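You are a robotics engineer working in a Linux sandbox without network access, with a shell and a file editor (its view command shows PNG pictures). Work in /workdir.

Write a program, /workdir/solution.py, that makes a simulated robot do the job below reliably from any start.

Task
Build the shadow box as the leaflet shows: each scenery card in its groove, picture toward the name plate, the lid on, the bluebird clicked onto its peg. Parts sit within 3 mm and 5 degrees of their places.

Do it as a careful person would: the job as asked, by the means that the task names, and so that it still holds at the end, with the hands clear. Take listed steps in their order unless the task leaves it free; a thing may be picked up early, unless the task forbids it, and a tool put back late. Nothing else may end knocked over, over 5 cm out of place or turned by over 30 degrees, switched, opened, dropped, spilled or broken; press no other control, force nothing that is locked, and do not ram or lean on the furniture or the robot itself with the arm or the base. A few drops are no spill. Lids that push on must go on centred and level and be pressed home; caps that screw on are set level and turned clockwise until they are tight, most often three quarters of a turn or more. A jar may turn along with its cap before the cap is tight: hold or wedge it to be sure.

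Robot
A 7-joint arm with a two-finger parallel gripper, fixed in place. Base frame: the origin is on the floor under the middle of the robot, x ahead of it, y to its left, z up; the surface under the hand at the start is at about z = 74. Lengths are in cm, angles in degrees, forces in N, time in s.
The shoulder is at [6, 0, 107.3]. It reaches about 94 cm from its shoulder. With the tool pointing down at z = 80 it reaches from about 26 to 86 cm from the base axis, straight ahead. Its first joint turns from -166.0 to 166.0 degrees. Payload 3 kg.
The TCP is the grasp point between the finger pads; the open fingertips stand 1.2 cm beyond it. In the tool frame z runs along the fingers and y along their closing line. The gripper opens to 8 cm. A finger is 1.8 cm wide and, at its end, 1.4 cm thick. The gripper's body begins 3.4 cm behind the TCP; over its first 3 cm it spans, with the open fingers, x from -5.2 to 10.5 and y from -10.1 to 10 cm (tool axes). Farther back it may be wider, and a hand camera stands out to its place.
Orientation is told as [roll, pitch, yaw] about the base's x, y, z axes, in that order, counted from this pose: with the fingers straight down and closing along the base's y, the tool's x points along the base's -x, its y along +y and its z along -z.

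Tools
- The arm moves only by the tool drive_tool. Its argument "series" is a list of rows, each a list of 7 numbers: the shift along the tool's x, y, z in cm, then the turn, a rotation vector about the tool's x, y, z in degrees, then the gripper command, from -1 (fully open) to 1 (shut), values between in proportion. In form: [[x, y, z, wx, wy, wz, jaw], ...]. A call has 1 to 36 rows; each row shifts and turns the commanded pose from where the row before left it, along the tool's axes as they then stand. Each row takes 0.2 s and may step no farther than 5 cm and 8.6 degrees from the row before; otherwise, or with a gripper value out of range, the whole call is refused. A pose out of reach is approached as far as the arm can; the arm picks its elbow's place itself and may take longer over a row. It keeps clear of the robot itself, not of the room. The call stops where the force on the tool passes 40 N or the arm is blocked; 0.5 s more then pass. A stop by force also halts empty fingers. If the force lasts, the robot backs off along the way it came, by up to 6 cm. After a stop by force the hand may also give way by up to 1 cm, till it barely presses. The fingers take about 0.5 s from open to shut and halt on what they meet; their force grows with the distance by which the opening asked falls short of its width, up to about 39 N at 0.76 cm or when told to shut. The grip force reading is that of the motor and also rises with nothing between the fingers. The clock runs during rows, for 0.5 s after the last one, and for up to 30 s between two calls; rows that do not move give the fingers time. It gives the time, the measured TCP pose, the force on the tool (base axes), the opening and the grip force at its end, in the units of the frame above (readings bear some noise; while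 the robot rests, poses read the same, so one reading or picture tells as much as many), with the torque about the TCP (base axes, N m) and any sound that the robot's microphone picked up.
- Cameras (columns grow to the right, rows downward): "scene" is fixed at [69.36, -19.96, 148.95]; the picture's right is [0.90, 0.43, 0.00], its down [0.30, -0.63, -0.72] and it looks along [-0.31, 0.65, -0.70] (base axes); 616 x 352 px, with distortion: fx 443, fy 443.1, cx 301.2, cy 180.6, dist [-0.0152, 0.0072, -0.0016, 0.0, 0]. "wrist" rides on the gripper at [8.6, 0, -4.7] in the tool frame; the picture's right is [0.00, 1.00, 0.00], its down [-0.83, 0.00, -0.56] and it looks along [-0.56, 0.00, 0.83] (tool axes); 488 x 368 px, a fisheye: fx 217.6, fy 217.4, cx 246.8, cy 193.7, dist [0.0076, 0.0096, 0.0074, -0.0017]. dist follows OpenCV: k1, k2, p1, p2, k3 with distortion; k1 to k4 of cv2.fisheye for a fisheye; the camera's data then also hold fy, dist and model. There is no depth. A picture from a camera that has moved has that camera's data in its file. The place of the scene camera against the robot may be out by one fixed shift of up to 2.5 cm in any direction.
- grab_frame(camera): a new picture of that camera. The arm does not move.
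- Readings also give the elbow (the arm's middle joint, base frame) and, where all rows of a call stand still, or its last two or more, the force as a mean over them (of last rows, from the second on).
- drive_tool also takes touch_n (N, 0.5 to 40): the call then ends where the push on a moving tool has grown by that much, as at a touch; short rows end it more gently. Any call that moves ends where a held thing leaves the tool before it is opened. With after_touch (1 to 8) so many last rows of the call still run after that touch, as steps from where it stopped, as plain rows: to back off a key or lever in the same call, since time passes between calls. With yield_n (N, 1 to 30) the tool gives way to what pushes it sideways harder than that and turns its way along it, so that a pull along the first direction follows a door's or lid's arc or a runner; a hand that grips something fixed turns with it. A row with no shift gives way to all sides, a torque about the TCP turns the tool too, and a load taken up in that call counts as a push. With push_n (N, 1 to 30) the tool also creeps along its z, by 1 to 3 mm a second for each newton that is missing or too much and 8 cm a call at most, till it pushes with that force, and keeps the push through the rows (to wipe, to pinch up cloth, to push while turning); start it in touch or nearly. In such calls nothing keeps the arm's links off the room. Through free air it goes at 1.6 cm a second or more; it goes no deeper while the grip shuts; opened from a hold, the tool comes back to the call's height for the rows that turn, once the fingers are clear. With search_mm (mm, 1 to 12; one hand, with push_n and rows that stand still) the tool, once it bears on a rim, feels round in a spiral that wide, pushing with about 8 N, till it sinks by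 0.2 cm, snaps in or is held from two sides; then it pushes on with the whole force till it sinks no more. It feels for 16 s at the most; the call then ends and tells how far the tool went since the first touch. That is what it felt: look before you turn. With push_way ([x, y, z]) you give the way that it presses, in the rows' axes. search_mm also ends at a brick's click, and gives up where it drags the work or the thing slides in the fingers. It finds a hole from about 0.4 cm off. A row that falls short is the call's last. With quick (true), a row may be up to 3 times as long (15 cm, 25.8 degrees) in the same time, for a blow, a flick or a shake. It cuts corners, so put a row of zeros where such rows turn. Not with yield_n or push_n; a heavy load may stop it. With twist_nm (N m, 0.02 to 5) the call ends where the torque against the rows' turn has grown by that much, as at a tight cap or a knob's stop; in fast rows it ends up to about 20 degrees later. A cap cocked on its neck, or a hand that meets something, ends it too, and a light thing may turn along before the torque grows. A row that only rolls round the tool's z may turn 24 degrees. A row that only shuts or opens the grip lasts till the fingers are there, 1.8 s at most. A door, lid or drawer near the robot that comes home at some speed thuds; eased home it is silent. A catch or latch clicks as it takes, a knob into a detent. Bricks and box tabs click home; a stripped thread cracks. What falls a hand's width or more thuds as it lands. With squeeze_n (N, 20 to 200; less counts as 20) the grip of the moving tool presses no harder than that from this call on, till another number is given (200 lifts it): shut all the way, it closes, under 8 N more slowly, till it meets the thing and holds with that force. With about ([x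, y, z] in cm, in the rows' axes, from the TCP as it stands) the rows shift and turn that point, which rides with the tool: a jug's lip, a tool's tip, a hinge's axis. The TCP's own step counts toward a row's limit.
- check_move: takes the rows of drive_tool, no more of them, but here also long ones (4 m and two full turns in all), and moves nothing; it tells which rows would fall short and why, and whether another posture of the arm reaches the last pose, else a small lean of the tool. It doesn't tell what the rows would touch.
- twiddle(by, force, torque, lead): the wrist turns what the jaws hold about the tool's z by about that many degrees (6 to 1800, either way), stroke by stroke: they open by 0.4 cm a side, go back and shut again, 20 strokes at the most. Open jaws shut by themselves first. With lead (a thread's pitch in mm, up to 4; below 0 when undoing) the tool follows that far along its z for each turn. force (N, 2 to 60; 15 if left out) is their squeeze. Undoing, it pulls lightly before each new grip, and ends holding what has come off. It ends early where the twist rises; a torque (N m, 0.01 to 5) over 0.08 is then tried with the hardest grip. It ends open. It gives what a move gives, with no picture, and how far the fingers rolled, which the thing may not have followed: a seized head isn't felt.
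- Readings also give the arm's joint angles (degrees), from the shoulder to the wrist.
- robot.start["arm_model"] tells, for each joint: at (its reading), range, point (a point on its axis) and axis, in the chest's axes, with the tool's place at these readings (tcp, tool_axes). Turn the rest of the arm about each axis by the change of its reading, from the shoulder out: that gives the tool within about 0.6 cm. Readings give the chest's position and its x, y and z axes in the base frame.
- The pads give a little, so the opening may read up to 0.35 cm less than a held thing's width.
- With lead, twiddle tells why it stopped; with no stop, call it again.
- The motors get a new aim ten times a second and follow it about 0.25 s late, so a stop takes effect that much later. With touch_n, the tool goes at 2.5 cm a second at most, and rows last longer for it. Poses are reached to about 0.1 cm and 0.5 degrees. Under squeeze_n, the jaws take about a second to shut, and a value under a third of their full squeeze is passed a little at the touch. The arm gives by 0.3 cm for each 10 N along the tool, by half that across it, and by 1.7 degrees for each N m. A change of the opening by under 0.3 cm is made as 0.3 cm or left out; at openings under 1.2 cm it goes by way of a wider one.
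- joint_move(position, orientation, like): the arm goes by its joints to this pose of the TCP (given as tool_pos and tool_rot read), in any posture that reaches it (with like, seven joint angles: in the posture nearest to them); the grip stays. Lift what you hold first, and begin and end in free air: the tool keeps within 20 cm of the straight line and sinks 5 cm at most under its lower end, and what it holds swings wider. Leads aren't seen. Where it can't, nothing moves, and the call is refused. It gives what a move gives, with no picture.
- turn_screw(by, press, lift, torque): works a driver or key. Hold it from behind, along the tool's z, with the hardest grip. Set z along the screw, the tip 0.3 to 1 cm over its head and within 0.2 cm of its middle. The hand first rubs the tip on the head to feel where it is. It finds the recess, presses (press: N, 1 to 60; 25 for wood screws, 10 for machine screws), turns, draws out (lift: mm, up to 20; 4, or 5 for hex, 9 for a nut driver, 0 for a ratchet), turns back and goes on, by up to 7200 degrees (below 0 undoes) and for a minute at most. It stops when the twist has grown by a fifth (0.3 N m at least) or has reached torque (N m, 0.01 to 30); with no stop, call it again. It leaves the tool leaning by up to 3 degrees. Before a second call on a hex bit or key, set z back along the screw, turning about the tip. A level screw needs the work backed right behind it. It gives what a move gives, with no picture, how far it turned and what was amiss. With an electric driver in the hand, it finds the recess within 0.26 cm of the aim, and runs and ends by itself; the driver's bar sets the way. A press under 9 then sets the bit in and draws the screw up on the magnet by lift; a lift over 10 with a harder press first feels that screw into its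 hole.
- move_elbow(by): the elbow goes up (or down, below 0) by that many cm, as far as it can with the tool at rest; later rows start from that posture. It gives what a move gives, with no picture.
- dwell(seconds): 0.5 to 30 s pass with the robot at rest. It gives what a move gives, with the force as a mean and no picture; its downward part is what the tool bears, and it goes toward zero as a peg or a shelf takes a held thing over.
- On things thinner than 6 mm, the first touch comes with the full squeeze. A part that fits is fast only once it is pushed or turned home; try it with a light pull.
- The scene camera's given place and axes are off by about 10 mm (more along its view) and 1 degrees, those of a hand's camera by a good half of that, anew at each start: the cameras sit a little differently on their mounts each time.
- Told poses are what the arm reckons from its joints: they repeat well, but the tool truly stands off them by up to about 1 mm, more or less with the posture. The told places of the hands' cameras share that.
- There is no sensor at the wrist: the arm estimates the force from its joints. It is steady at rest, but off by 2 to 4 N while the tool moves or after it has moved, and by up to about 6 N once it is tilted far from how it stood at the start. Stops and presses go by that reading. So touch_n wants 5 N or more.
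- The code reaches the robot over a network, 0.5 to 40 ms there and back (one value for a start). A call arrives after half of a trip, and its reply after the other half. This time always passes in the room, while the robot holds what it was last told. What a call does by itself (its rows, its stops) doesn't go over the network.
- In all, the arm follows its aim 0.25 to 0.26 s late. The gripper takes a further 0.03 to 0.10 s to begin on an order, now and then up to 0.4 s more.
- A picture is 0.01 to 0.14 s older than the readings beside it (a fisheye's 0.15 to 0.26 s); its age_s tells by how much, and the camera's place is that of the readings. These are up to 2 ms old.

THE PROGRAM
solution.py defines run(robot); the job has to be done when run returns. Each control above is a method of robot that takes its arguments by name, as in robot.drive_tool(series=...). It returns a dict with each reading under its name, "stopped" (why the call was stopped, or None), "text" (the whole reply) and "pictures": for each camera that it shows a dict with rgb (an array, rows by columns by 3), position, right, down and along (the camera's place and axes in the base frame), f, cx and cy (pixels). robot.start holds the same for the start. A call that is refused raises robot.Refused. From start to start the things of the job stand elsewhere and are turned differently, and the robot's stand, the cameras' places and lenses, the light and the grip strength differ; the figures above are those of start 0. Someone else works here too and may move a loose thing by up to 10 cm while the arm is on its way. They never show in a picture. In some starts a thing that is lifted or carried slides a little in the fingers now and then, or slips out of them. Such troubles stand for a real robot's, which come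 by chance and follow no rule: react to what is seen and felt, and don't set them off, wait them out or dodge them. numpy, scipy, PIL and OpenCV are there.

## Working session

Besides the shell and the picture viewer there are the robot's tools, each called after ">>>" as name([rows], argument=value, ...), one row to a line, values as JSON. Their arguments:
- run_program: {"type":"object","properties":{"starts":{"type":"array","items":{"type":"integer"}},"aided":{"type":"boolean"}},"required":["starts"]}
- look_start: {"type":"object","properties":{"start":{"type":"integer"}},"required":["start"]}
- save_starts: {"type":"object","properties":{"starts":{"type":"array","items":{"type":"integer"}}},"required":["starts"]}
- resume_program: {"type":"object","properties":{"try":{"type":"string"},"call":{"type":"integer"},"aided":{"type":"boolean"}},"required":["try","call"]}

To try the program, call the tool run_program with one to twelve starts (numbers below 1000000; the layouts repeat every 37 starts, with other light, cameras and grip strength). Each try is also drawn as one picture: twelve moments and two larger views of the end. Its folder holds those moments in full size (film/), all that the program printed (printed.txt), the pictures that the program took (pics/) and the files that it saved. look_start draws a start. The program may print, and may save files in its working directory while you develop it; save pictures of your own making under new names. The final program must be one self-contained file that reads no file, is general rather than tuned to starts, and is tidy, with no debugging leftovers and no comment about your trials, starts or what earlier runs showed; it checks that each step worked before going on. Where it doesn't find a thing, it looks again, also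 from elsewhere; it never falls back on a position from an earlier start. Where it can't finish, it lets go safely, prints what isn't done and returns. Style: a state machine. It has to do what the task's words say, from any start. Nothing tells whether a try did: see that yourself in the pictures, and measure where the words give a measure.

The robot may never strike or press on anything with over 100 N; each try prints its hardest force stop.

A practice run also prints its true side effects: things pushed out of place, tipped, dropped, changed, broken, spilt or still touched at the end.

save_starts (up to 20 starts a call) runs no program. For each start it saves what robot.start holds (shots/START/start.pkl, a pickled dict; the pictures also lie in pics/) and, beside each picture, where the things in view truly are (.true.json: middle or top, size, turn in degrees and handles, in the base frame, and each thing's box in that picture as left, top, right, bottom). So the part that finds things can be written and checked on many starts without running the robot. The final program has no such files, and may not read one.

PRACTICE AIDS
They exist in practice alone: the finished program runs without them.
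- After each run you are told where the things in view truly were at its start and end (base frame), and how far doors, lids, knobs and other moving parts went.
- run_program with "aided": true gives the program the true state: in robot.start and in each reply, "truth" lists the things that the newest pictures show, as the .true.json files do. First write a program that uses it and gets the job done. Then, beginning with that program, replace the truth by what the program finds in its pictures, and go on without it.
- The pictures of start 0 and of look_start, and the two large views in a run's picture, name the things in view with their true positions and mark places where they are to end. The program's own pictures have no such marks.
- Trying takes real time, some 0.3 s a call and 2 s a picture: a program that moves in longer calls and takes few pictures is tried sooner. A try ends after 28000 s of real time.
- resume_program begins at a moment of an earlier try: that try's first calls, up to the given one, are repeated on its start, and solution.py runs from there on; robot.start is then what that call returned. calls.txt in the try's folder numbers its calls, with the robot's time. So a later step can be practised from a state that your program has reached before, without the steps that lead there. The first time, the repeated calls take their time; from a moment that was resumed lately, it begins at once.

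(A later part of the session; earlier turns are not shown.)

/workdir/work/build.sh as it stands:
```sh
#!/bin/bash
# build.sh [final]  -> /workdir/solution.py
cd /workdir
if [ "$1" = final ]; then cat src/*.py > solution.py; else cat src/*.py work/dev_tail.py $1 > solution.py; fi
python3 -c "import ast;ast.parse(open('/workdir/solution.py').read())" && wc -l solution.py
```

View /workdir/work/a.png

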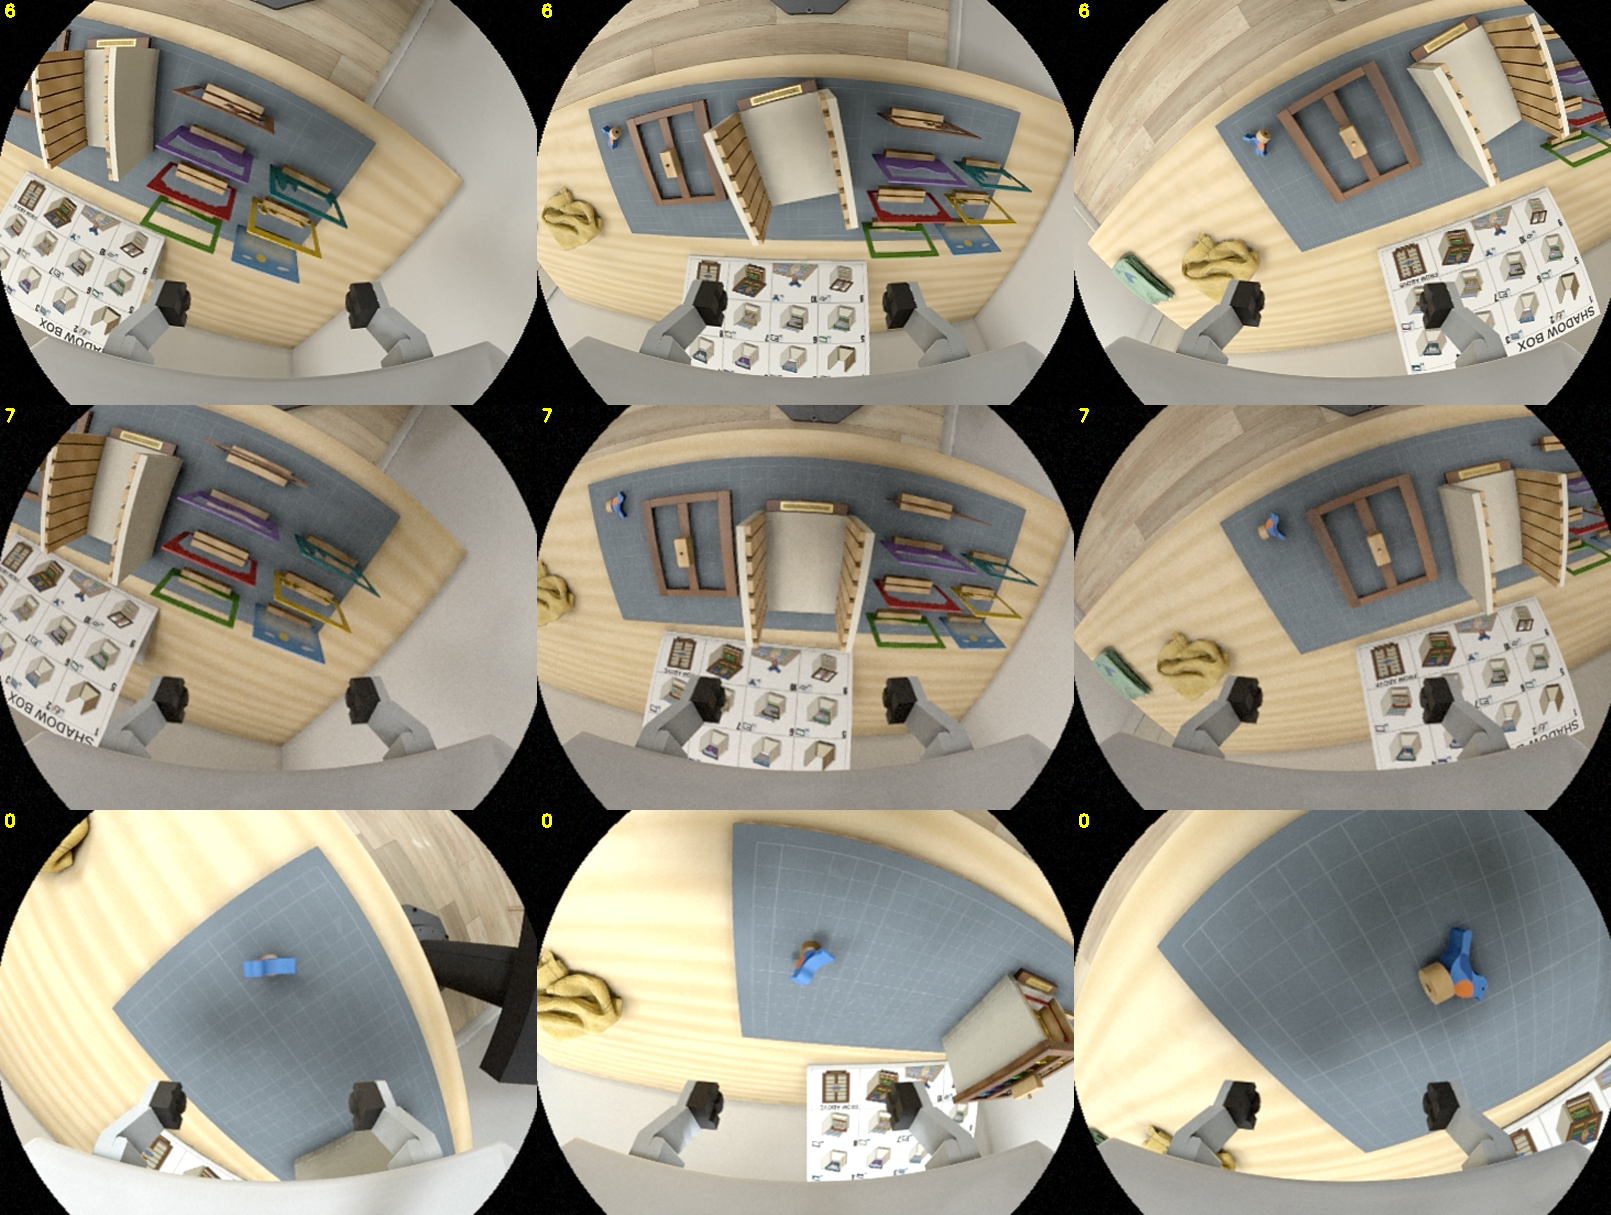

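```bash
cd /workdir && work/build.sh && wc -l src/* && cat src/10_geom* src/20_view* src/30_shape*
```

```text
1710 solution.py
   88 src/10_geom.py
   98 src/20_view.py
  125 src/30_shape.py
  146 src/40_kit.py
  183 src/50_match.py
  165 src/60_arm.py
  272 src/70_bench.py
  547 src/80_job.py
 1624 total
from collections import Counter, namedtuple
from itertools import product

import cv2
import numpy as np
from scipy.optimize import least_squares, linear_sum_assignment
from scipy.spatial.transform import Rotation

# ---------------------------------------------------------------- geometry (cm, degrees)

UP = np.array([0.0, 0.0, 1.0])
DOWN = np.diag([-1.0, 1.0, -1.0])  # the tool's axes at roll = pitch = yaw = 0


def rotation(vector):
    return Rotation.from_rotvec(np.asarray(vector, float), degrees=True).as_matrix()


def rotation_vector(matrix):
    return Rotation.from_matrix(matrix).as_rotvec(degrees=True)


def pose(place=(0, 0, 0), axes=np.eye(3)):
    out = np.eye(4)
    out[:3, :3], out[:3, 3] = axes, place
    return out


def shift(x=0.0, y=0.0, z=0.0):
    return pose((x, y, z))


def turn(x=0.0, y=0.0, z=0.0):
    return pose(axes=rotation((x, y, z)))


def flat(x, y, z, yaw):
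    return shift(x, y, z) @ turn(z=yaw)


def nudge(six):
    return pose(six[:3], rotation(six[3:]))


def inverse(T):
    return pose(-T[:3, :3].T @ T[:3, 3], T[:3, :3].T)


def apply(T, points):
    return np.asarray(points, float) @ T[:3, :3].T + T[:3, 3]


def difference(A, B):
    """Pose B seen from pose A, as a shift and a rotation vector."""
    D = inverse(A) @ B
    return np.r_[D[:3, 3], rotation_vector(D[:3, :3])]


def yaw_of(T):
    return np.degrees(np.arctan2(T[1, 0], T[0, 0]))


def lean_of(T):
    return np.degrees(np.arccos(np.clip(T[2, 2], -1, 1)))


def upright(T):
    return flat(*T[:3, 3], yaw_of(T))


def wrap(angle):
    return (angle + 180) % 360 - 180


def norm(v):
    return float(np.linalg.norm(v))


def unit(v):
    return np.asarray(v) / norm(v)


def grid(xs, ys, zs):
    return np.stack(np.meshgrid(xs, ys, zs), -1).reshape(-1, 3)


FLIP = pose(axes=DOWN)


# ---------------------------------------------------------------- cameras


class View:
    """One picture, with its lens and the told pose of its camera."""

    def __init__(self, picture, gains=1.0):
        axes = np.array([picture["right"], picture["down"], picture["along"]], float).T
        self.told = pose(picture["position"], Rotation.from_matrix(axes).as_matrix())
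        self.focal = np.array([picture["f"], picture.get("fy", picture["f"])], float)
        self.centre = np.array([picture["cx"], picture["cy"]], float)
        self.dist = np.array(picture.get("dist", np.zeros(5)), float)
        self.fisheye = picture.get("model") == "fisheye"
        self.rgb = np.asarray(picture["rgb"])[:, :, :3].astype(np.float32) * np.float32(gains)
        self.mount = np.eye(4)  # the true camera as seen from the told one
        self.screens = []  # (solids, pose) of what rides with the camera and hides things

    @property
    def camera(self):
        return self.told @ self.mount

    def lens(self, local):
        """Pixels of points given in the camera's axes."""
        x, y, z = local[..., 0], local[..., 1], local[..., 2]
        k = self.dist
        if self.fisheye:
            r = np.maximum(np.hypot(x, y), 1e-9)
            t = np.minimum(np.arctan2(r, z), 1.5)
            s = t * t
            scale = t * (1 + s * (k[0] + s * (k[1] + s * (k[2] + s * k[3])))) / r
            a, b = x * scale, y * scale
        else:
            z = np.maximum(z, 1e-3)
            x, y = np.clip(x / z, -3, 3), np.clip(y / z, -3, 3)
            s = x * x + y * y
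            scale = 1 + s * (k[0] + s * (k[1] + s * k[4]))
            a = x * scale + 2 * k[2] * x * y + k[3] * (s + 2 * x * x)
            b = y * scale + k[2] * (s + 2 * y * y) + 2 * k[3] * x * y
        return np.stack([a, b], -1) * self.focal + self.centre

    @property
    def eye(self):
        return self.camera[:3, 3]

    def pixels(self, points):
        return self.lens(apply(inverse(self.camera), points))

    def rays(self, pixels):
        """Unit directions, in the base frame, of the rays through these pixels."""
        pixels = np.asarray(pixels, float)
        aim = (pixels - self.centre) / self.focal
        guess = aim.copy()
        for _ in range(8):
            if self.fisheye:
                t = np.maximum(np.linalg.norm(guess, axis=-1, keepdims=True), 1e-9)
                local = np.concatenate([guess / t * np.sin(t), np.cos(t)], -1)
            else:
                local = np.concatenate([guess, np.ones_like(guess[..., :1])], -1)
            guess = guess + aim - (self.lens(local) - self.centre) / self.focal
        local /= np.linalg.norm(local, axis=-1, keepdims=True)
        return local @ self.camera[:3, :3].T

    def on_level(self, pixels, z):
        rays, eye = self.rays(pixels), self.eye
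        return eye + rays * ((z - eye[2]) / np.minimum(rays[..., 2], -1e-3))[..., None]

    def shows(self, points, screens=()):
        """Which of the points lie in the picture with nothing known in front of them."""
        local = apply(inverse(self.camera), points.reshape(-1, 3))
        u, v = self.lens(local).T
        rows, columns = self.rgb.shape[:2]
        ok = (u > 3) & (u < columns - 4) & (v > 3) & (v < rows - 4)
        ok &= local[:, 2] > 0.47 * np.linalg.norm(local, axis=1)
        for solids, place in [*self.screens, *screens]:
            back = inverse(place)
            ok[ok] = ~hidden(solids, apply(back, self.eye), apply(back, points.reshape(-1, 3)[ok]))
        return ok.reshape(points.shape[:-1])

    def sample(self, pixels, image=None):
        image = self.rgb if image is None else image
        spots = np.asarray(pixels, np.float32).reshape(-1, 2)
        count = len(spots)
        spots = np.pad(spots, ((0, 512 - count % 512), (0, 0))).reshape(-1, 512, 2)
        values = cv2.remap(image, spots, None, cv2.INTER_LINEAR, borderMode=cv2.BORDER_REPLICATE)
        return values.reshape(-1, *image.shape[2:])[:count].reshape(*np.shape(pixels)[:-1], *image.shape[2:])



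def tint(rgb):
    """Colour as two log ratios and a lightly weighted brightness, so that shade counts little."""
    r, g, b = np.moveaxis(np.log(np.asarray(rgb, np.float32) + 12), -1, 0)
    return np.stack([r - g, b - g, 0.1 * (r + g + b)], -1)


def unlikeness(rgb, colour):
    return np.linalg.norm(tint(rgb) - tint(colour), axis=-1)


# ---------------------------------------------------------------- shapes


class Solid:
    """A convex prism: a polygon drawn out along one axis."""

    def __init__(self, polygon, axis, low, high, colour=(0, 0, 0)):
        polygon = np.asarray(polygon, float)
        n = len(polygon)
        self.colour = colour
        self.corners = np.vstack([np.insert(polygon, axis, level, axis=1) for level in (low, high)])
        step = np.roll(polygon, -1, 0) - polygon
        outward = np.c_[step[:, 1], -step[:, 0]] / np.linalg.norm(step, axis=1)[:, None]
        outward *= np.sign(np.sum(outward * (polygon - polygon.mean(0)), 1))[:, None]
        self.normals = np.vstack([np.insert(outward, axis, 0, axis=1), -np.eye(3)[axis], np.eye(3)[axis]])
        self.offsets = np.r_[np.sum(outward * polygon, 1), -low, high]
        i, j = np.arange(n), (np.arange(n) + 1) % n
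        self.edges = np.r_[np.c_[i, j], np.c_[i + n, j + n], np.c_[j, j + n]]
        self.faces = np.r_[np.c_[i, 0 * i + n], np.c_[i, 0 * i + n + 1], np.c_[i, j]]
        self.colours = np.tile(np.array(colour, float), (n + 2, 1))

    def coat(self, direction, colour):
        """Gives the face that looks in this direction a colour of its own."""
        self.colours[self.normals @ direction > 0.99] = colour
        return self

    def span(self, eye, offsets):
        """Where the lines eye + t * offsets enter and leave the solid, and the face of entry."""
        slope = self.normals @ offsets.T
        slope[np.abs(slope) < 1e-9] = 1e-9
        t = (self.offsets - self.normals @ eye)[:, None] / slope
        entries = np.where(slope < 0, t, -np.inf)
        return entries.max(0), np.where(slope > 0, t, np.inf).min(0), entries.argmax(0)


def box(x, y, z, colour=(0, 0, 0)):
    x, y, z = sorted(x), sorted(y), sorted(z)
    return Solid([(x[0], y[0]), (x[1], y[0]), (x[1], y[1]), (x[0], y[1])], 2, z[0], z[1], colour)


def cylinder(radius, low, high, colour, sides):
    angles = np.linspace(0, 2 * np.pi, sides, endpoint=False)
    return Solid(radius * np.c_[np.cos(angles), np.sin(angles)], 2, low, high, colour)


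def corners_of(solids):
    return np.vstack([solid.corners for solid in solids])


def hidden(solids, eye, points, slack=0.03):
    """Which of the points lie behind or in one of the solids, seen from the eye."""
    offsets = points - eye
    length = np.linalg.norm(offsets, axis=-1)
    out = np.zeros(length.shape, bool)
    for solid in solids:
        enter, leave, _ = solid.span(eye, offsets)
        out |= (np.minimum(leave, 1) - np.maximum(enter, 0)) * length > slack
    return out


def gap(first, first_place, second, second_place):
    """How far apart two sets of boxes are at the least (below zero where they overlap)."""
    least = np.inf
    for a in first:
        a_corners, a_normals = apply(first_place, a.corners), a.normals @ first_place[:3, :3].T
        for b in second:
            b_corners, b_normals = apply(second_place, b.corners), b.normals @ second_place[:3, :3].T
            axes = np.vstack([a_normals, -b_normals, np.cross(a_normals[:, None], b_normals).reshape(-1, 3)])
            lengths = np.linalg.norm(axes, axis=1)
            axes = (axes[lengths > 0.01] / lengths[lengths > 0.01, None]).T
            least = min(least, np.max((b_corners @ axes).min(0) - (a_corners @ axes).max(0)))
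    return least


def paint(solids, eye, rays, up):
    """The colour that each ray should meet (NaN where it misses), lit from above."""
    depth, colours = np.full(len(rays), np.inf), np.full((len(rays), 3), np.nan)
    for solid in solids:
        enter, leave, face = solid.span(eye, rays)
        hit = (enter > 0) & (enter < leave) & (enter < depth - 1e-6)
        lit = solid.colours * (0.65 + 0.35 * (solid.normals @ up))[:, None]
        depth[hit], colours[hit] = enter[hit], lit[face[hit]]
    return colours


class Shape:
    """A thing made of solids, with spots along its edges to be matched in pictures."""

    def __init__(self, solids, spacing, keep=None):
        self.solids = solids
        self.cover = []  # solids that ride with the thing and only hide parts of it
        starts = np.vstack([s.corners[s.edges[:, 0]] for s in solids])
        steps = np.vstack([s.corners[s.edges[:, 1]] for s in solids]) - starts
        sides = np.vstack([s.normals[s.faces] for s in solids])
        lengths = np.linalg.norm(steps, axis=1)
        counts = np.maximum(1, np.round(lengths / spacing)).astype(int)
        edge = np.repeat(np.arange(len(starts)), counts)
        along = np.concatenate([(np.arange(n) + 0.5) / n for n in counts])
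        self.spots = starts[edge] + steps[edge] * along[:, None]
        self.tangents = (steps / lengths[:, None])[edge]
        self.sides = sides[edge]
        self.sharp = np.sum(self.sides[:, 0] * self.sides[:, 1], 1) < 0.85
        self.usable = np.ones(len(edge), bool) if keep is None else keep(self.spots)
        owner = np.repeat(np.arange(len(solids)), [len(s.edges) for s in solids])[edge]
        self.usable &= ~self.seams(owner)

    def seams(self, owner):
        """Spots where two solids of one colour join flush, so that no edge shows."""
        out = np.zeros(len(owner), bool)
        colours = np.array([str(s.colour) for s in self.solids])[owner]
        for index, solid in enumerate(self.solids):
            level = self.spots @ solid.normals.T - solid.offsets
            flush = (np.abs(level) < 1e-3) & (np.max(self.sides @ solid.normals.T, 1) > 0.999)
            beyond = self.spots + 0.02 * self.sides.sum(1)
            near = (level.max(1) < 1e-3) & (np.sum(beyond @ solid.normals.T - solid.offsets > 0, 1) <= 1)
            out |= near & flush.any(1) & (owner != index) & (colours == str(solid.colour))
        return out

    def visible(self, eye):
        """Indices of the spots that show as edges from the eye (in the shape's axes)."""
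        facing = np.einsum("nij,nj->ni", self.sides, eye - self.spots) > 0
        index = np.flatnonzero(self.usable & facing.any(1) & (self.sharp | ~facing.all(1)))
        return index[~hidden(self.solids + self.cover, eye, self.spots[index])]
```

```bash
cd /workdir && cat src/40_kit* src/50_match*
```

```text
# ---------------------------------------------------------------- the kit and the hand

# The leaflet's order, from the back groove to the one at the name plate.
CARDS = ("blue", "purple", "teal", "green", "brown", "yellow", "red")
CARD_COLOURS = {
    "blue": (70, 125, 175), "purple": (105, 60, 145), "teal": (20, 110, 110), "green": (70, 130, 35),
    "brown": (110, 60, 35), "yellow": (200, 165, 35), "red": (160, 35, 35),
}
CARD_BACK = (150, 138, 122)
MAT, TABLE, WOOD, WALNUT = (100, 112, 120), (220, 192, 135), (195, 160, 105), (115, 78, 58)
CREAM, BRASS, SHADOW = (205, 200, 180), (205, 185, 100), (48, 38, 24)
BIRD_BLUE, BIRD_WING, BIRD_BREAST = (70, 120, 185), (50, 78, 145), (215, 115, 50)

BOARD_LENGTH, BOARD_WIDTH, BOARD_THICKNESS = 84.0, 31.0, 0.9
TABLE_LEVEL = 74.0
STANDS = [(-34.5, y) for y in (10.5, 3.5, -3.5)] + [(-18.5, y) for y in (10.5, 3.5, -3.5, -10.5)]
CARD_WIDTH, CARD_HEIGHT, CARD_THICKNESS = 13.0, 10.0, 0.2
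FRAME_HEIGHT, FRAME_FLOOR = 11.7, 1.55
GROOVES = 2.4 * (3 - np.arange(7))
LID_SKIRT, LID_TOP, LID_BLOCK, LID_PEG = 0.8, 1.2, 3.4, 4.4
LID_SEAT = FRAME_HEIGHT - LID_SKIRT
BIRD_HEIGHT, BIRD_THICKNESS, BIRD_TIPS = 3.65, 1.4, 3.0


def board_solids():
    """Origin in the middle of the top; the card stands are at the -x end."""
    x, y = BOARD_LENGTH / 2, BOARD_WIDTH / 2
    solids = [box((-x, x), (-y, y), (-BOARD_THICKNESS, 0), MAT)]
    for x, y in STANDS:
        solids += [box((x - 4.55, x + 4.55), (y + s * 0.15, y + s * 1.22), (0, 1.6), WOOD) for s in (-1, 1)]
    return solids


def card_solid(colour, y=0.0, z=0.0):
    """Origin in the middle of the lower edge; the picture faces -y."""
    x, half = CARD_WIDTH / 2, CARD_THICKNESS / 2
    return box((-x, x), (y - half, y + half), (z, z + CARD_HEIGHT), CARD_COLOURS[colour]).coat((0, 1, 0), CARD_BACK)


def frame_solids():
    """Origin in the middle of the foot; the name plate is at -y."""
    top, floor, end = FRAME_HEIGHT, FRAME_FLOOR, 8.6
    solids = [
        box((-6.65, 6.65), (-end, end), (0, floor), (150, 145, 130)),
        box((-6.0, 6.0), (-10.4, -end), (0, 1.2), WALNUT),
        box((-3.8, 3.8), (-10.15, -8.9), (0.1, 1.22), BRASS),
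    ]

    def flank(groove, side):
        return [(groove + side * 0.44, top), (groove + side * 0.15, top - 0.44), (groove + side * 0.15, floor)]

    fronts = [flank(g, 1) for g in GROOVES] + [[(-end, top), (-end, floor)]]
    backs = [[(end, top), (end, floor)]] + [flank(g, -1) for g in GROOVES]
    for s in (-1, 1):
        solids.append(box((s * 6.65, s * 7.6), (-end, end), (0, top), CREAM).coat((-s, 0, 0), SHADOW))
        for front, back in zip(fronts, backs):
            rib = Solid(front + back[::-1], 0, *sorted((s * 5.96, s * 6.65)), WOOD)
            rib.colours[(np.abs(rib.normals[:, 1]) > 0.99) & (rib.offsets < end - 0.1)] = SHADOW
            solids.append(rib)
    return solids


def lid_solids():
    """Origin in the middle of the skirt's lower rim; the middle bar runs along y."""
    z = (LID_SKIRT, LID_TOP)
    solids = [
        box((-0.9, 0.9), (-7.82, 7.82), z, WALNUT),
        box((-1.1, 1.1), (-2.4, 2.4), (LID_TOP, LID_BLOCK), WOOD),
        cylinder(0.27, LID_BLOCK, LID_PEG - 0.05, WOOD, 12),
    ]
    for s in (-1, 1):
        solids += [
            box((s * 6.22, s * 8.2), (-9.2, 9.2), z, WALNUT),
            box((-6.22, 6.22), (s * 7.82, s * 9.2), z, WALNUT),
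            box((s * 7.8, s * 8.2), (-9.2, 9.2), (0, LID_SKIRT), WALNUT),
            box((-7.8, 7.8), (s * 8.8, s * 9.2), (0, LID_SKIRT), WALNUT),
        ]
    return solids


BIRD_OUTLINE = [
    [(-2.48, 2.93), (-2.42, 3.22), (-2.25, 3.33), (-2.02, 3.25), (-1.15, 2.74), (-1.45, 2.33), (-2.3, 2.73)],
    [(-1.45, 2.33), (-1.15, 2.74), (0.2, 2.76), (1.7, 2.58), (1.58, 2.24), (1.4, 1.83), (1.15, 1.48),
     (0.8, 1.22), (-0.4, 1.2), (-0.8, 1.4), (-1.1, 1.68)],
    [(0.2, 2.76), (0.65, 3.43), (0.95, 3.65), (1.3, 3.69), (1.55, 3.58), (1.85, 3.25), (1.85, 2.8), (1.7, 2.58)],
    [(1.85, 3.25), (2.4, 3.0), (1.85, 2.8)],
]
BIRD_PATCHES = [
    (BIRD_WING, [(-1.38, 2.38), (-1.08, 2.7), (0.2, 2.74), (0.55, 2.55), (-0.55, 2.04), (-1.05, 2.08)]),
    (BIRD_BREAST, [(0.2, 1.85), (0.38, 2.3), (0.75, 2.55), (1.2, 2.57), (1.58, 2.32), (1.39, 1.84),
                   (1.14, 1.49), (0.79, 1.23), (0.45, 1.22), (0.26, 1.5)]),
]


def bird_solids():
    """Origin at the mouth of the socket; the beak points along x."""
    half = BIRD_THICKNESS / 2
    solids = [cylinder(1.1, 0, 1.2, WOOD, 24)]
    solids += [Solid(outline, 1, -half, half, BIRD_BLUE) for outline in BIRD_OUTLINE]
    for colour, outline in BIRD_PATCHES:
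        solids += [Solid(outline, 1, *sorted((s * (half - 0.002), s * (half + 0.002))), colour) for s in (-1, 1)]
    return solids


def finger_solids(width, margin=0.0):
    """The fingers at this opening, in the tool's axes."""
    m, half = margin, width / 2
    return [solid for s in (-1, 1) for solid in (
        box((-0.9 - m, 0.9 + m), (s * (half - m / 2), s * (half + 1.4 + m)), (-1.1 - m, 1.2 + m)),
        box((-1.1 - m, 1.1 + m), (s * (half + 0.6), s * (half + 2.7 + m)), (-3.4, -0.9 + m)))]


def palm_solids(m=0.0):
    return [box((-2.4 - m, 2.4 + m), (-10.2 - m, 10.2 + m), (-12, -3.4 + m)),
            box((-5.2 - m, -2.4), (-2.6 - m, 2.6 + m), (-12, -4.45 + m))]


def whole_hand(width):
    return finger_solids(width) + PALM + WRIST


PALM = palm_solids()
WRIST = [box((2.4, 10.5), (-2.8, 2.8), (-12, -5.8)), box((2.4, 12.2), (-2.8, 2.8), (-12, -7.5)),
         box((-5.5, 5.5), (-5.5, 5.5), (-28, -10.5))]
CAMERA_PLACE = np.array([8.56, 0.0, -4.77])
SIGHT_LINE = rotation((0, -20, 0))[:, 2]  # a direction well inside the wrist picture

# Coarse stand-ins, for keeping clear of things.
FRAME_BULK = [box((-7.6, 7.6), (-8.6, 8.6), (0, FRAME_HEIGHT)), box((-6, 6), (-10.4, -8.6), (0, 1.3))]
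LID_BULK = [box((-8.2, 8.2), (-9.2, 9.2), (0, LID_TOP)), box((-1.1, 1.1), (-2.4, 2.4), (0, LID_PEG))]
BIRD_BULK = [box((-2.5, 2.4), (-1.1, 1.1), (0, BIRD_HEIGHT))]
STAND_BULK = [box((x - 4.55, x + 4.55), (y - 1.22, y + 1.22), (0, 1.6)) for x, y in STANDS]
GROUND = [board_solids()[0], box((-80, 80), (-50, 50), (-5, -BOARD_THICKNESS))]
# Round the board: where the leaflet leans back behind it, and whatever may be beyond its ends.
KEEP_OUT = [Solid([(19, -1), (38, 26), (50, 26), (50, -1)], 0, -36, 36),
            box((54, 80), (-20, 50), (-1, 7)), box((-80, -51), (-20, 50), (-1, 60))]

BOARD = Shape(board_solids(), 0.8, lambda p: (np.abs(p[:, 2]) < 0.01) | (p[:, 2] > 1.5))
FRAME = Shape(frame_solids(), 0.35, lambda p: p[:, 2] > 0.05)
ROUGH_FRAME = Shape(FRAME.solids, 1.0, lambda p: p[:, 2] > 0.05)
LID = Shape(lid_solids(), 0.3, lambda p: p[:, 2] > LID_TOP - 0.2)
BIRD = Shape(bird_solids(), 0.15)
ROUGH_BIRD = Shape(BIRD.solids, 0.4)
CARD_SHAPES = {c: Shape([card_solid(c)], 0.2, lambda p: p[:, 2] > 2.0) for c in CARDS}
HELD_CARD_SHAPES = {c: Shape([card_solid(c)], 0.2, lambda p: np.abs(p[:, 0]) > 2) for c in CARDS}

# ---------------------------------------------------------------- matching shapes to pictures

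Sighting = namedtuple("Sighting", "pose score count")
Edges = namedtuple("Edges", "spots pixels normals weights expected")


def match_edges(view, shape, place, reach, screens):
    """For each edge spot in sight, the likeliest picture edge within reach pixels across it."""
    eye = apply(inverse(place), view.eye)
    index = shape.visible(eye)
    index = index[view.shows(apply(place, shape.spots[index]), screens)]
    spots = shape.spots[index]
    pixels = view.pixels(apply(place, spots))
    along = view.pixels(apply(place, spots + 0.02 * shape.tangents[index])) - pixels
    along /= np.linalg.norm(along, axis=1, keepdims=True) + 1e-9
    across = np.c_[-along[:, 1], along[:, 0]]
    before, after = (paint(shape.solids, eye, view.rays(pixels + d * across) @ place[:3, :3], place[2, :3])
                     for d in (-0.7, 0.7))
    outline = np.isnan(before[:, 0]) != np.isnan(after[:, 0])
    change = np.nan_to_num(after - before)
    useful = outline | (np.linalg.norm(change, axis=1) > 20)
    spots, pixels, along, across, before, after, outline, change = (
        a[useful] for a in (spots, pixels, along, across, before, after, outline, change))

    steps = np.arange(-reach - 2, reach + 2.01, 0.5)
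    line = pixels[:, None] + across[:, None] * steps[:, None]
    profile = sum(view.sample(line + d * along[:, None]) for d in (-1, 0, 1)) / 3
    slope = profile[:, 4:-2] - profile[:, 2:-4]
    change /= np.linalg.norm(change, axis=1, keepdims=True) + 1e-9
    strength = np.where(outline[:, None], np.linalg.norm(slope, axis=-1), np.einsum("nsc,nc->ns", slope, change))
    # On an outline the background is unknown, but the inner side should look more like the thing.
    own = np.nan_to_num(np.fmax(before, after))[:, None]
    likeness = unlikeness(profile[:, 6:], own) - unlikeness(profile[:, :-6], own)
    likeness *= np.where(np.isnan(after[:, :1]), 1, -1)
    belief = np.where(outline[:, None], np.clip(0.7 + 4 * likeness, 0.2, 1), 1)
    steps = steps[3:-3]
    merit = np.minimum(strength, 35) * belief * np.exp(-0.5 * (steps / (0.7 * reach)) ** 2)
    middle = strength[:, 1:-1]
    merit = np.where((middle >= strength[:, :-2]) & (middle > strength[:, 2:]) & (middle > 4), merit[:, 1:-1], 0)
    row, best = np.arange(len(spots)), merit.argmax(1) + 1
    a, b, c = (strength[row, best + d] for d in (-1, 0, 1))
    offset = steps[best] + 0.25 * (a - c) / np.minimum(a - 2 * b + c, -1e-6)
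    found = merit.max(1) > 0
    weights = np.minimum(b / 20, 1) * belief[row, best]
    return Edges(spots[found], (pixels + across * offset[:, None])[found], across[found], weights[found], len(spots))


def fit(shape, start, views, leeway, reaches=(5, 3, 2, 2), screens=(), mount_leeway=None):
    """Moves the shape from its start until its edges lie on those of the pictures.

    leeway holds the spread expected along and about the shape's axes. With mount_leeway the
    camera's seat on the hand is solved for too, and left in the views. The score is the share
    of the expected edges that the pictures bear out.
    """
    spread = np.array([*leeway, *(mount_leeway or ())], float)
    x, mount = np.zeros(len(spread)), views[0].mount

    def placed(x):
        if mount_leeway:
            for view in views:
                view.mount = mount @ nudge(x[6:])
        return start @ nudge(x[:6])

    def misses(x):
        place = placed(x)
        return np.concatenate([np.sum((view.pixels(apply(place, e.spots)) - e.pixels) * e.normals, 1)
                               for view, e in zip(views, edges)])

    for reach in reaches:
        place = placed(x)
        edges = [match_edges(view, shape, place, reach, screens) for view in views]
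        weights, miss = np.concatenate([e.weights for e in edges]), misses(x)
        slopes = np.stack([(misses(x + 1e-3 * axis) - miss) / 1e-3 for axis in np.eye(len(x))], 1)
        step = np.zeros(len(x))
        for _ in range(8):
            w = weights / (1 + ((miss + slopes @ step) / max(0.4, reach / 4)) ** 2)
            step = -np.linalg.solve(slopes.T @ (slopes * w[:, None]) + np.diag(spread ** -2.0),
                                    slopes.T @ (w * miss) + x / spread ** 2)
        x = x + step
    expected = sum(e.expected for e in edges)
    score = np.sum(np.minimum(2 * weights, 1) * (np.abs(misses(x)) < 0.8)) / max(expected, 1)
    return Sighting(placed(x), float(score), expected)


class Plan:
    """A grid of points on a level plane, for looking at pictures as if from straight above."""

    def __init__(self, place, half_length, half_width, cell):
        self.place, self.cell = place, cell
        self.xs, self.ys = np.arange(-half_length, half_length, cell), np.arange(-half_width, half_width, cell)
        x, y = np.meshgrid(self.xs, self.ys)
        self.points = apply(place, np.stack([x, y, 0 * x], -1))

    def picture(self, view, screens=()):
        return view.sample(view.pixels(self.points)), view.shows(self.points, screens)

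    def pose_at(self, row, column, yaw):
        return self.place @ flat(self.xs[column], self.ys[row], 0, yaw)


def correlate(image, kernel):
    return cv2.filter2D(np.float32(image), -1, np.float32(kernel), borderType=cv2.BORDER_CONSTANT)


def peaks(scores, plan, yaws, count, apart):
    """The poses of the best scores (by yaw, row and column), each well apart from the others."""
    scores, out, cells = scores.copy(), [], int(apart / plan.cell)
    for _ in range(count):
        k, row, column = np.unravel_index(scores.argmax(), scores.shape)
        out.append(plan.pose_at(row, column, yaws[k]))
        near = np.abs(wrap(2 * (yaws - yaws[k]))) < 40
        scores[near, max(row - cells, 0):row + cells + 1, max(column - cells, 0):column + cells + 1] = -np.inf
    return out


def search_board(views):
    """Where a board-sized patch is much bluer than the table round it."""
    plan = Plan(shift(30, 0, TABLE_LEVEL + BOARD_THICKNESS), 110, 130, 1.5)
    x, y = np.meshgrid(*[np.arange(-36, 37) * plan.cell] * 2)
    yaws = np.arange(0, 180, 3.0)
    scores = np.zeros((len(yaws), *plan.points.shape[:2]))
    for view in views:
        rgb, seen = plan.picture(view)
        blue = np.log((rgb[..., 2] + 12) / (rgb[..., 0] + 12))
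        seen &= rgb.sum(-1) > 60
        for k, yaw in enumerate(np.radians(yaws)):
            outside = np.maximum(np.abs(x * np.cos(yaw) + y * np.sin(yaw)) - BOARD_LENGTH / 2,
                                 np.abs(y * np.cos(yaw) - x * np.sin(yaw)) - BOARD_WIDTH / 2)
            means, shares = [], []
            for band in ((outside < 0) & (outside > -6), (outside > 0) & (outside < 4)):
                shares.append(correlate(seen, band / band.sum()))
                means.append(correlate(blue * seen, band / band.sum()) / np.maximum(shares[-1], 0.05))
            scores[k] += (means[0] - means[1]) * np.minimum(*shares)
    distance = np.linalg.norm(plan.points[..., :2], axis=-1)
    scores[:, (distance < 35) | (distance > 95)] = -np.inf
    return peaks(scores, plan, yaws, 1, 0)[0]


def search_outline(shape, level, views, area, half_length, half_width, count, screens=()):
    """Likely poses, up to a half turn, of a shape that stands on the area: by its edges at one level."""
    plan = Plan(area @ shift(z=level), half_length + 13, half_width + 13, 0.3)
    field, weight = 0, 1e-6
    for view in views:
        rgb, seen = plan.picture(view, screens)
        slope = cv2.Sobel(rgb, cv2.CV_32F, 1, 0) / 8 + 1j * cv2.Sobel(rgb, cv2.CV_32F, 0, 1) / 8
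        doubled = np.sum(slope ** 2, -1)
        trust = seen / np.sum((plan.points - view.eye) ** 2, -1) ** 2 * 1e6
        field, weight = field + trust * doubled / (np.abs(doubled) + 150), weight + trust
    field = [cv2.GaussianBlur(np.float32(part(field / weight)), None, 0.8) for part in (np.real, np.imag)]
    chosen = shape.usable & (np.abs(shape.spots[:, 2] - level) < 0.01)
    spots, tangents = shape.spots[chosen] @ [1, 1j, 0], shape.tangents[chosen] @ [1, 1j, 0]
    yaws, scores = np.arange(0, 180, 3.0), []
    for spin in np.exp(1j * np.radians(yaws)):
        kernel, cells = np.zeros((91, 91), complex), spots * spin / plan.cell
        np.add.at(kernel, (np.rint(cells.imag).astype(int) + 45, np.rint(cells.real).astype(int) + 45),
                  -(tangents * spin) ** 2)
        scores.append(correlate(field[0], kernel.real) + correlate(field[1], kernel.imag))
    scores = np.array(scores)
    scores[:, np.abs(plan.ys) > half_width] = scores[:, :, np.abs(plan.xs) > half_length] = -np.inf
    return [place @ shift(z=-level) for place in peaks(scores, plan, yaws, count, 2.0)]


def best_of(sightings):
    return max(sightings, key=lambda s: s.score * min(s.count, 60))


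def fit_held_card(view, card, colour):
    """The pose of a card in the fingers, which shows edge-on: from that line, and from where the line ends."""
    seen = fit(HELD_CARD_SHAPES[colour], card, [view], (0.01, 0.15, 0.01, 1, 0.01, 1), (4, 3, 2))
    slides = np.arange(-2, 2.01, 0.02)
    corners = grid(np.sign(apply(inverse(card), view.eye)[0]) * CARD_WIDTH / 2 + slides, 0, 0)
    scale = norm(np.diff(view.pixels(apply(seen.pose, corners[100] + grid(0, 0, (0, 0.1)))), axis=0)) / 0.1
    pixels = view.pixels(apply(seen.pose, corners[:, None] + grid(0, 0, np.arange(-5.5, 6) / scale)))
    across = view.sample(pixels[:, :, None] + grid((-6, -2, -1, 0, 1, 2, 6), 0, 0)[:, :2])
    unlike = unlikeness(across, CARD_COLOURS[colour])
    present = np.clip((np.minimum(unlike[..., 0], unlike[..., -1]) - unlike[..., 1:-1].min(-1)) / 0.15, 0, 1)
    clear = present[:, 7:].mean(1) - present[:, :5].mean(1)
    rough = np.argmax(clear - 0.1 * np.abs(slides))
    middle = across[:, :, 1:-1].mean(2)
    step = np.linalg.norm(middle[:, 6:8].mean(1) - middle[:, 4:6].mean(1), axis=-1)
    slide = slides[np.argmax(step * (np.abs(slides - slides[rough]) < 0.2))]
    return Sighting(seen.pose @ shift(x=slide * (clear[rough] > 0.5)), seen.score, seen.count)
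```

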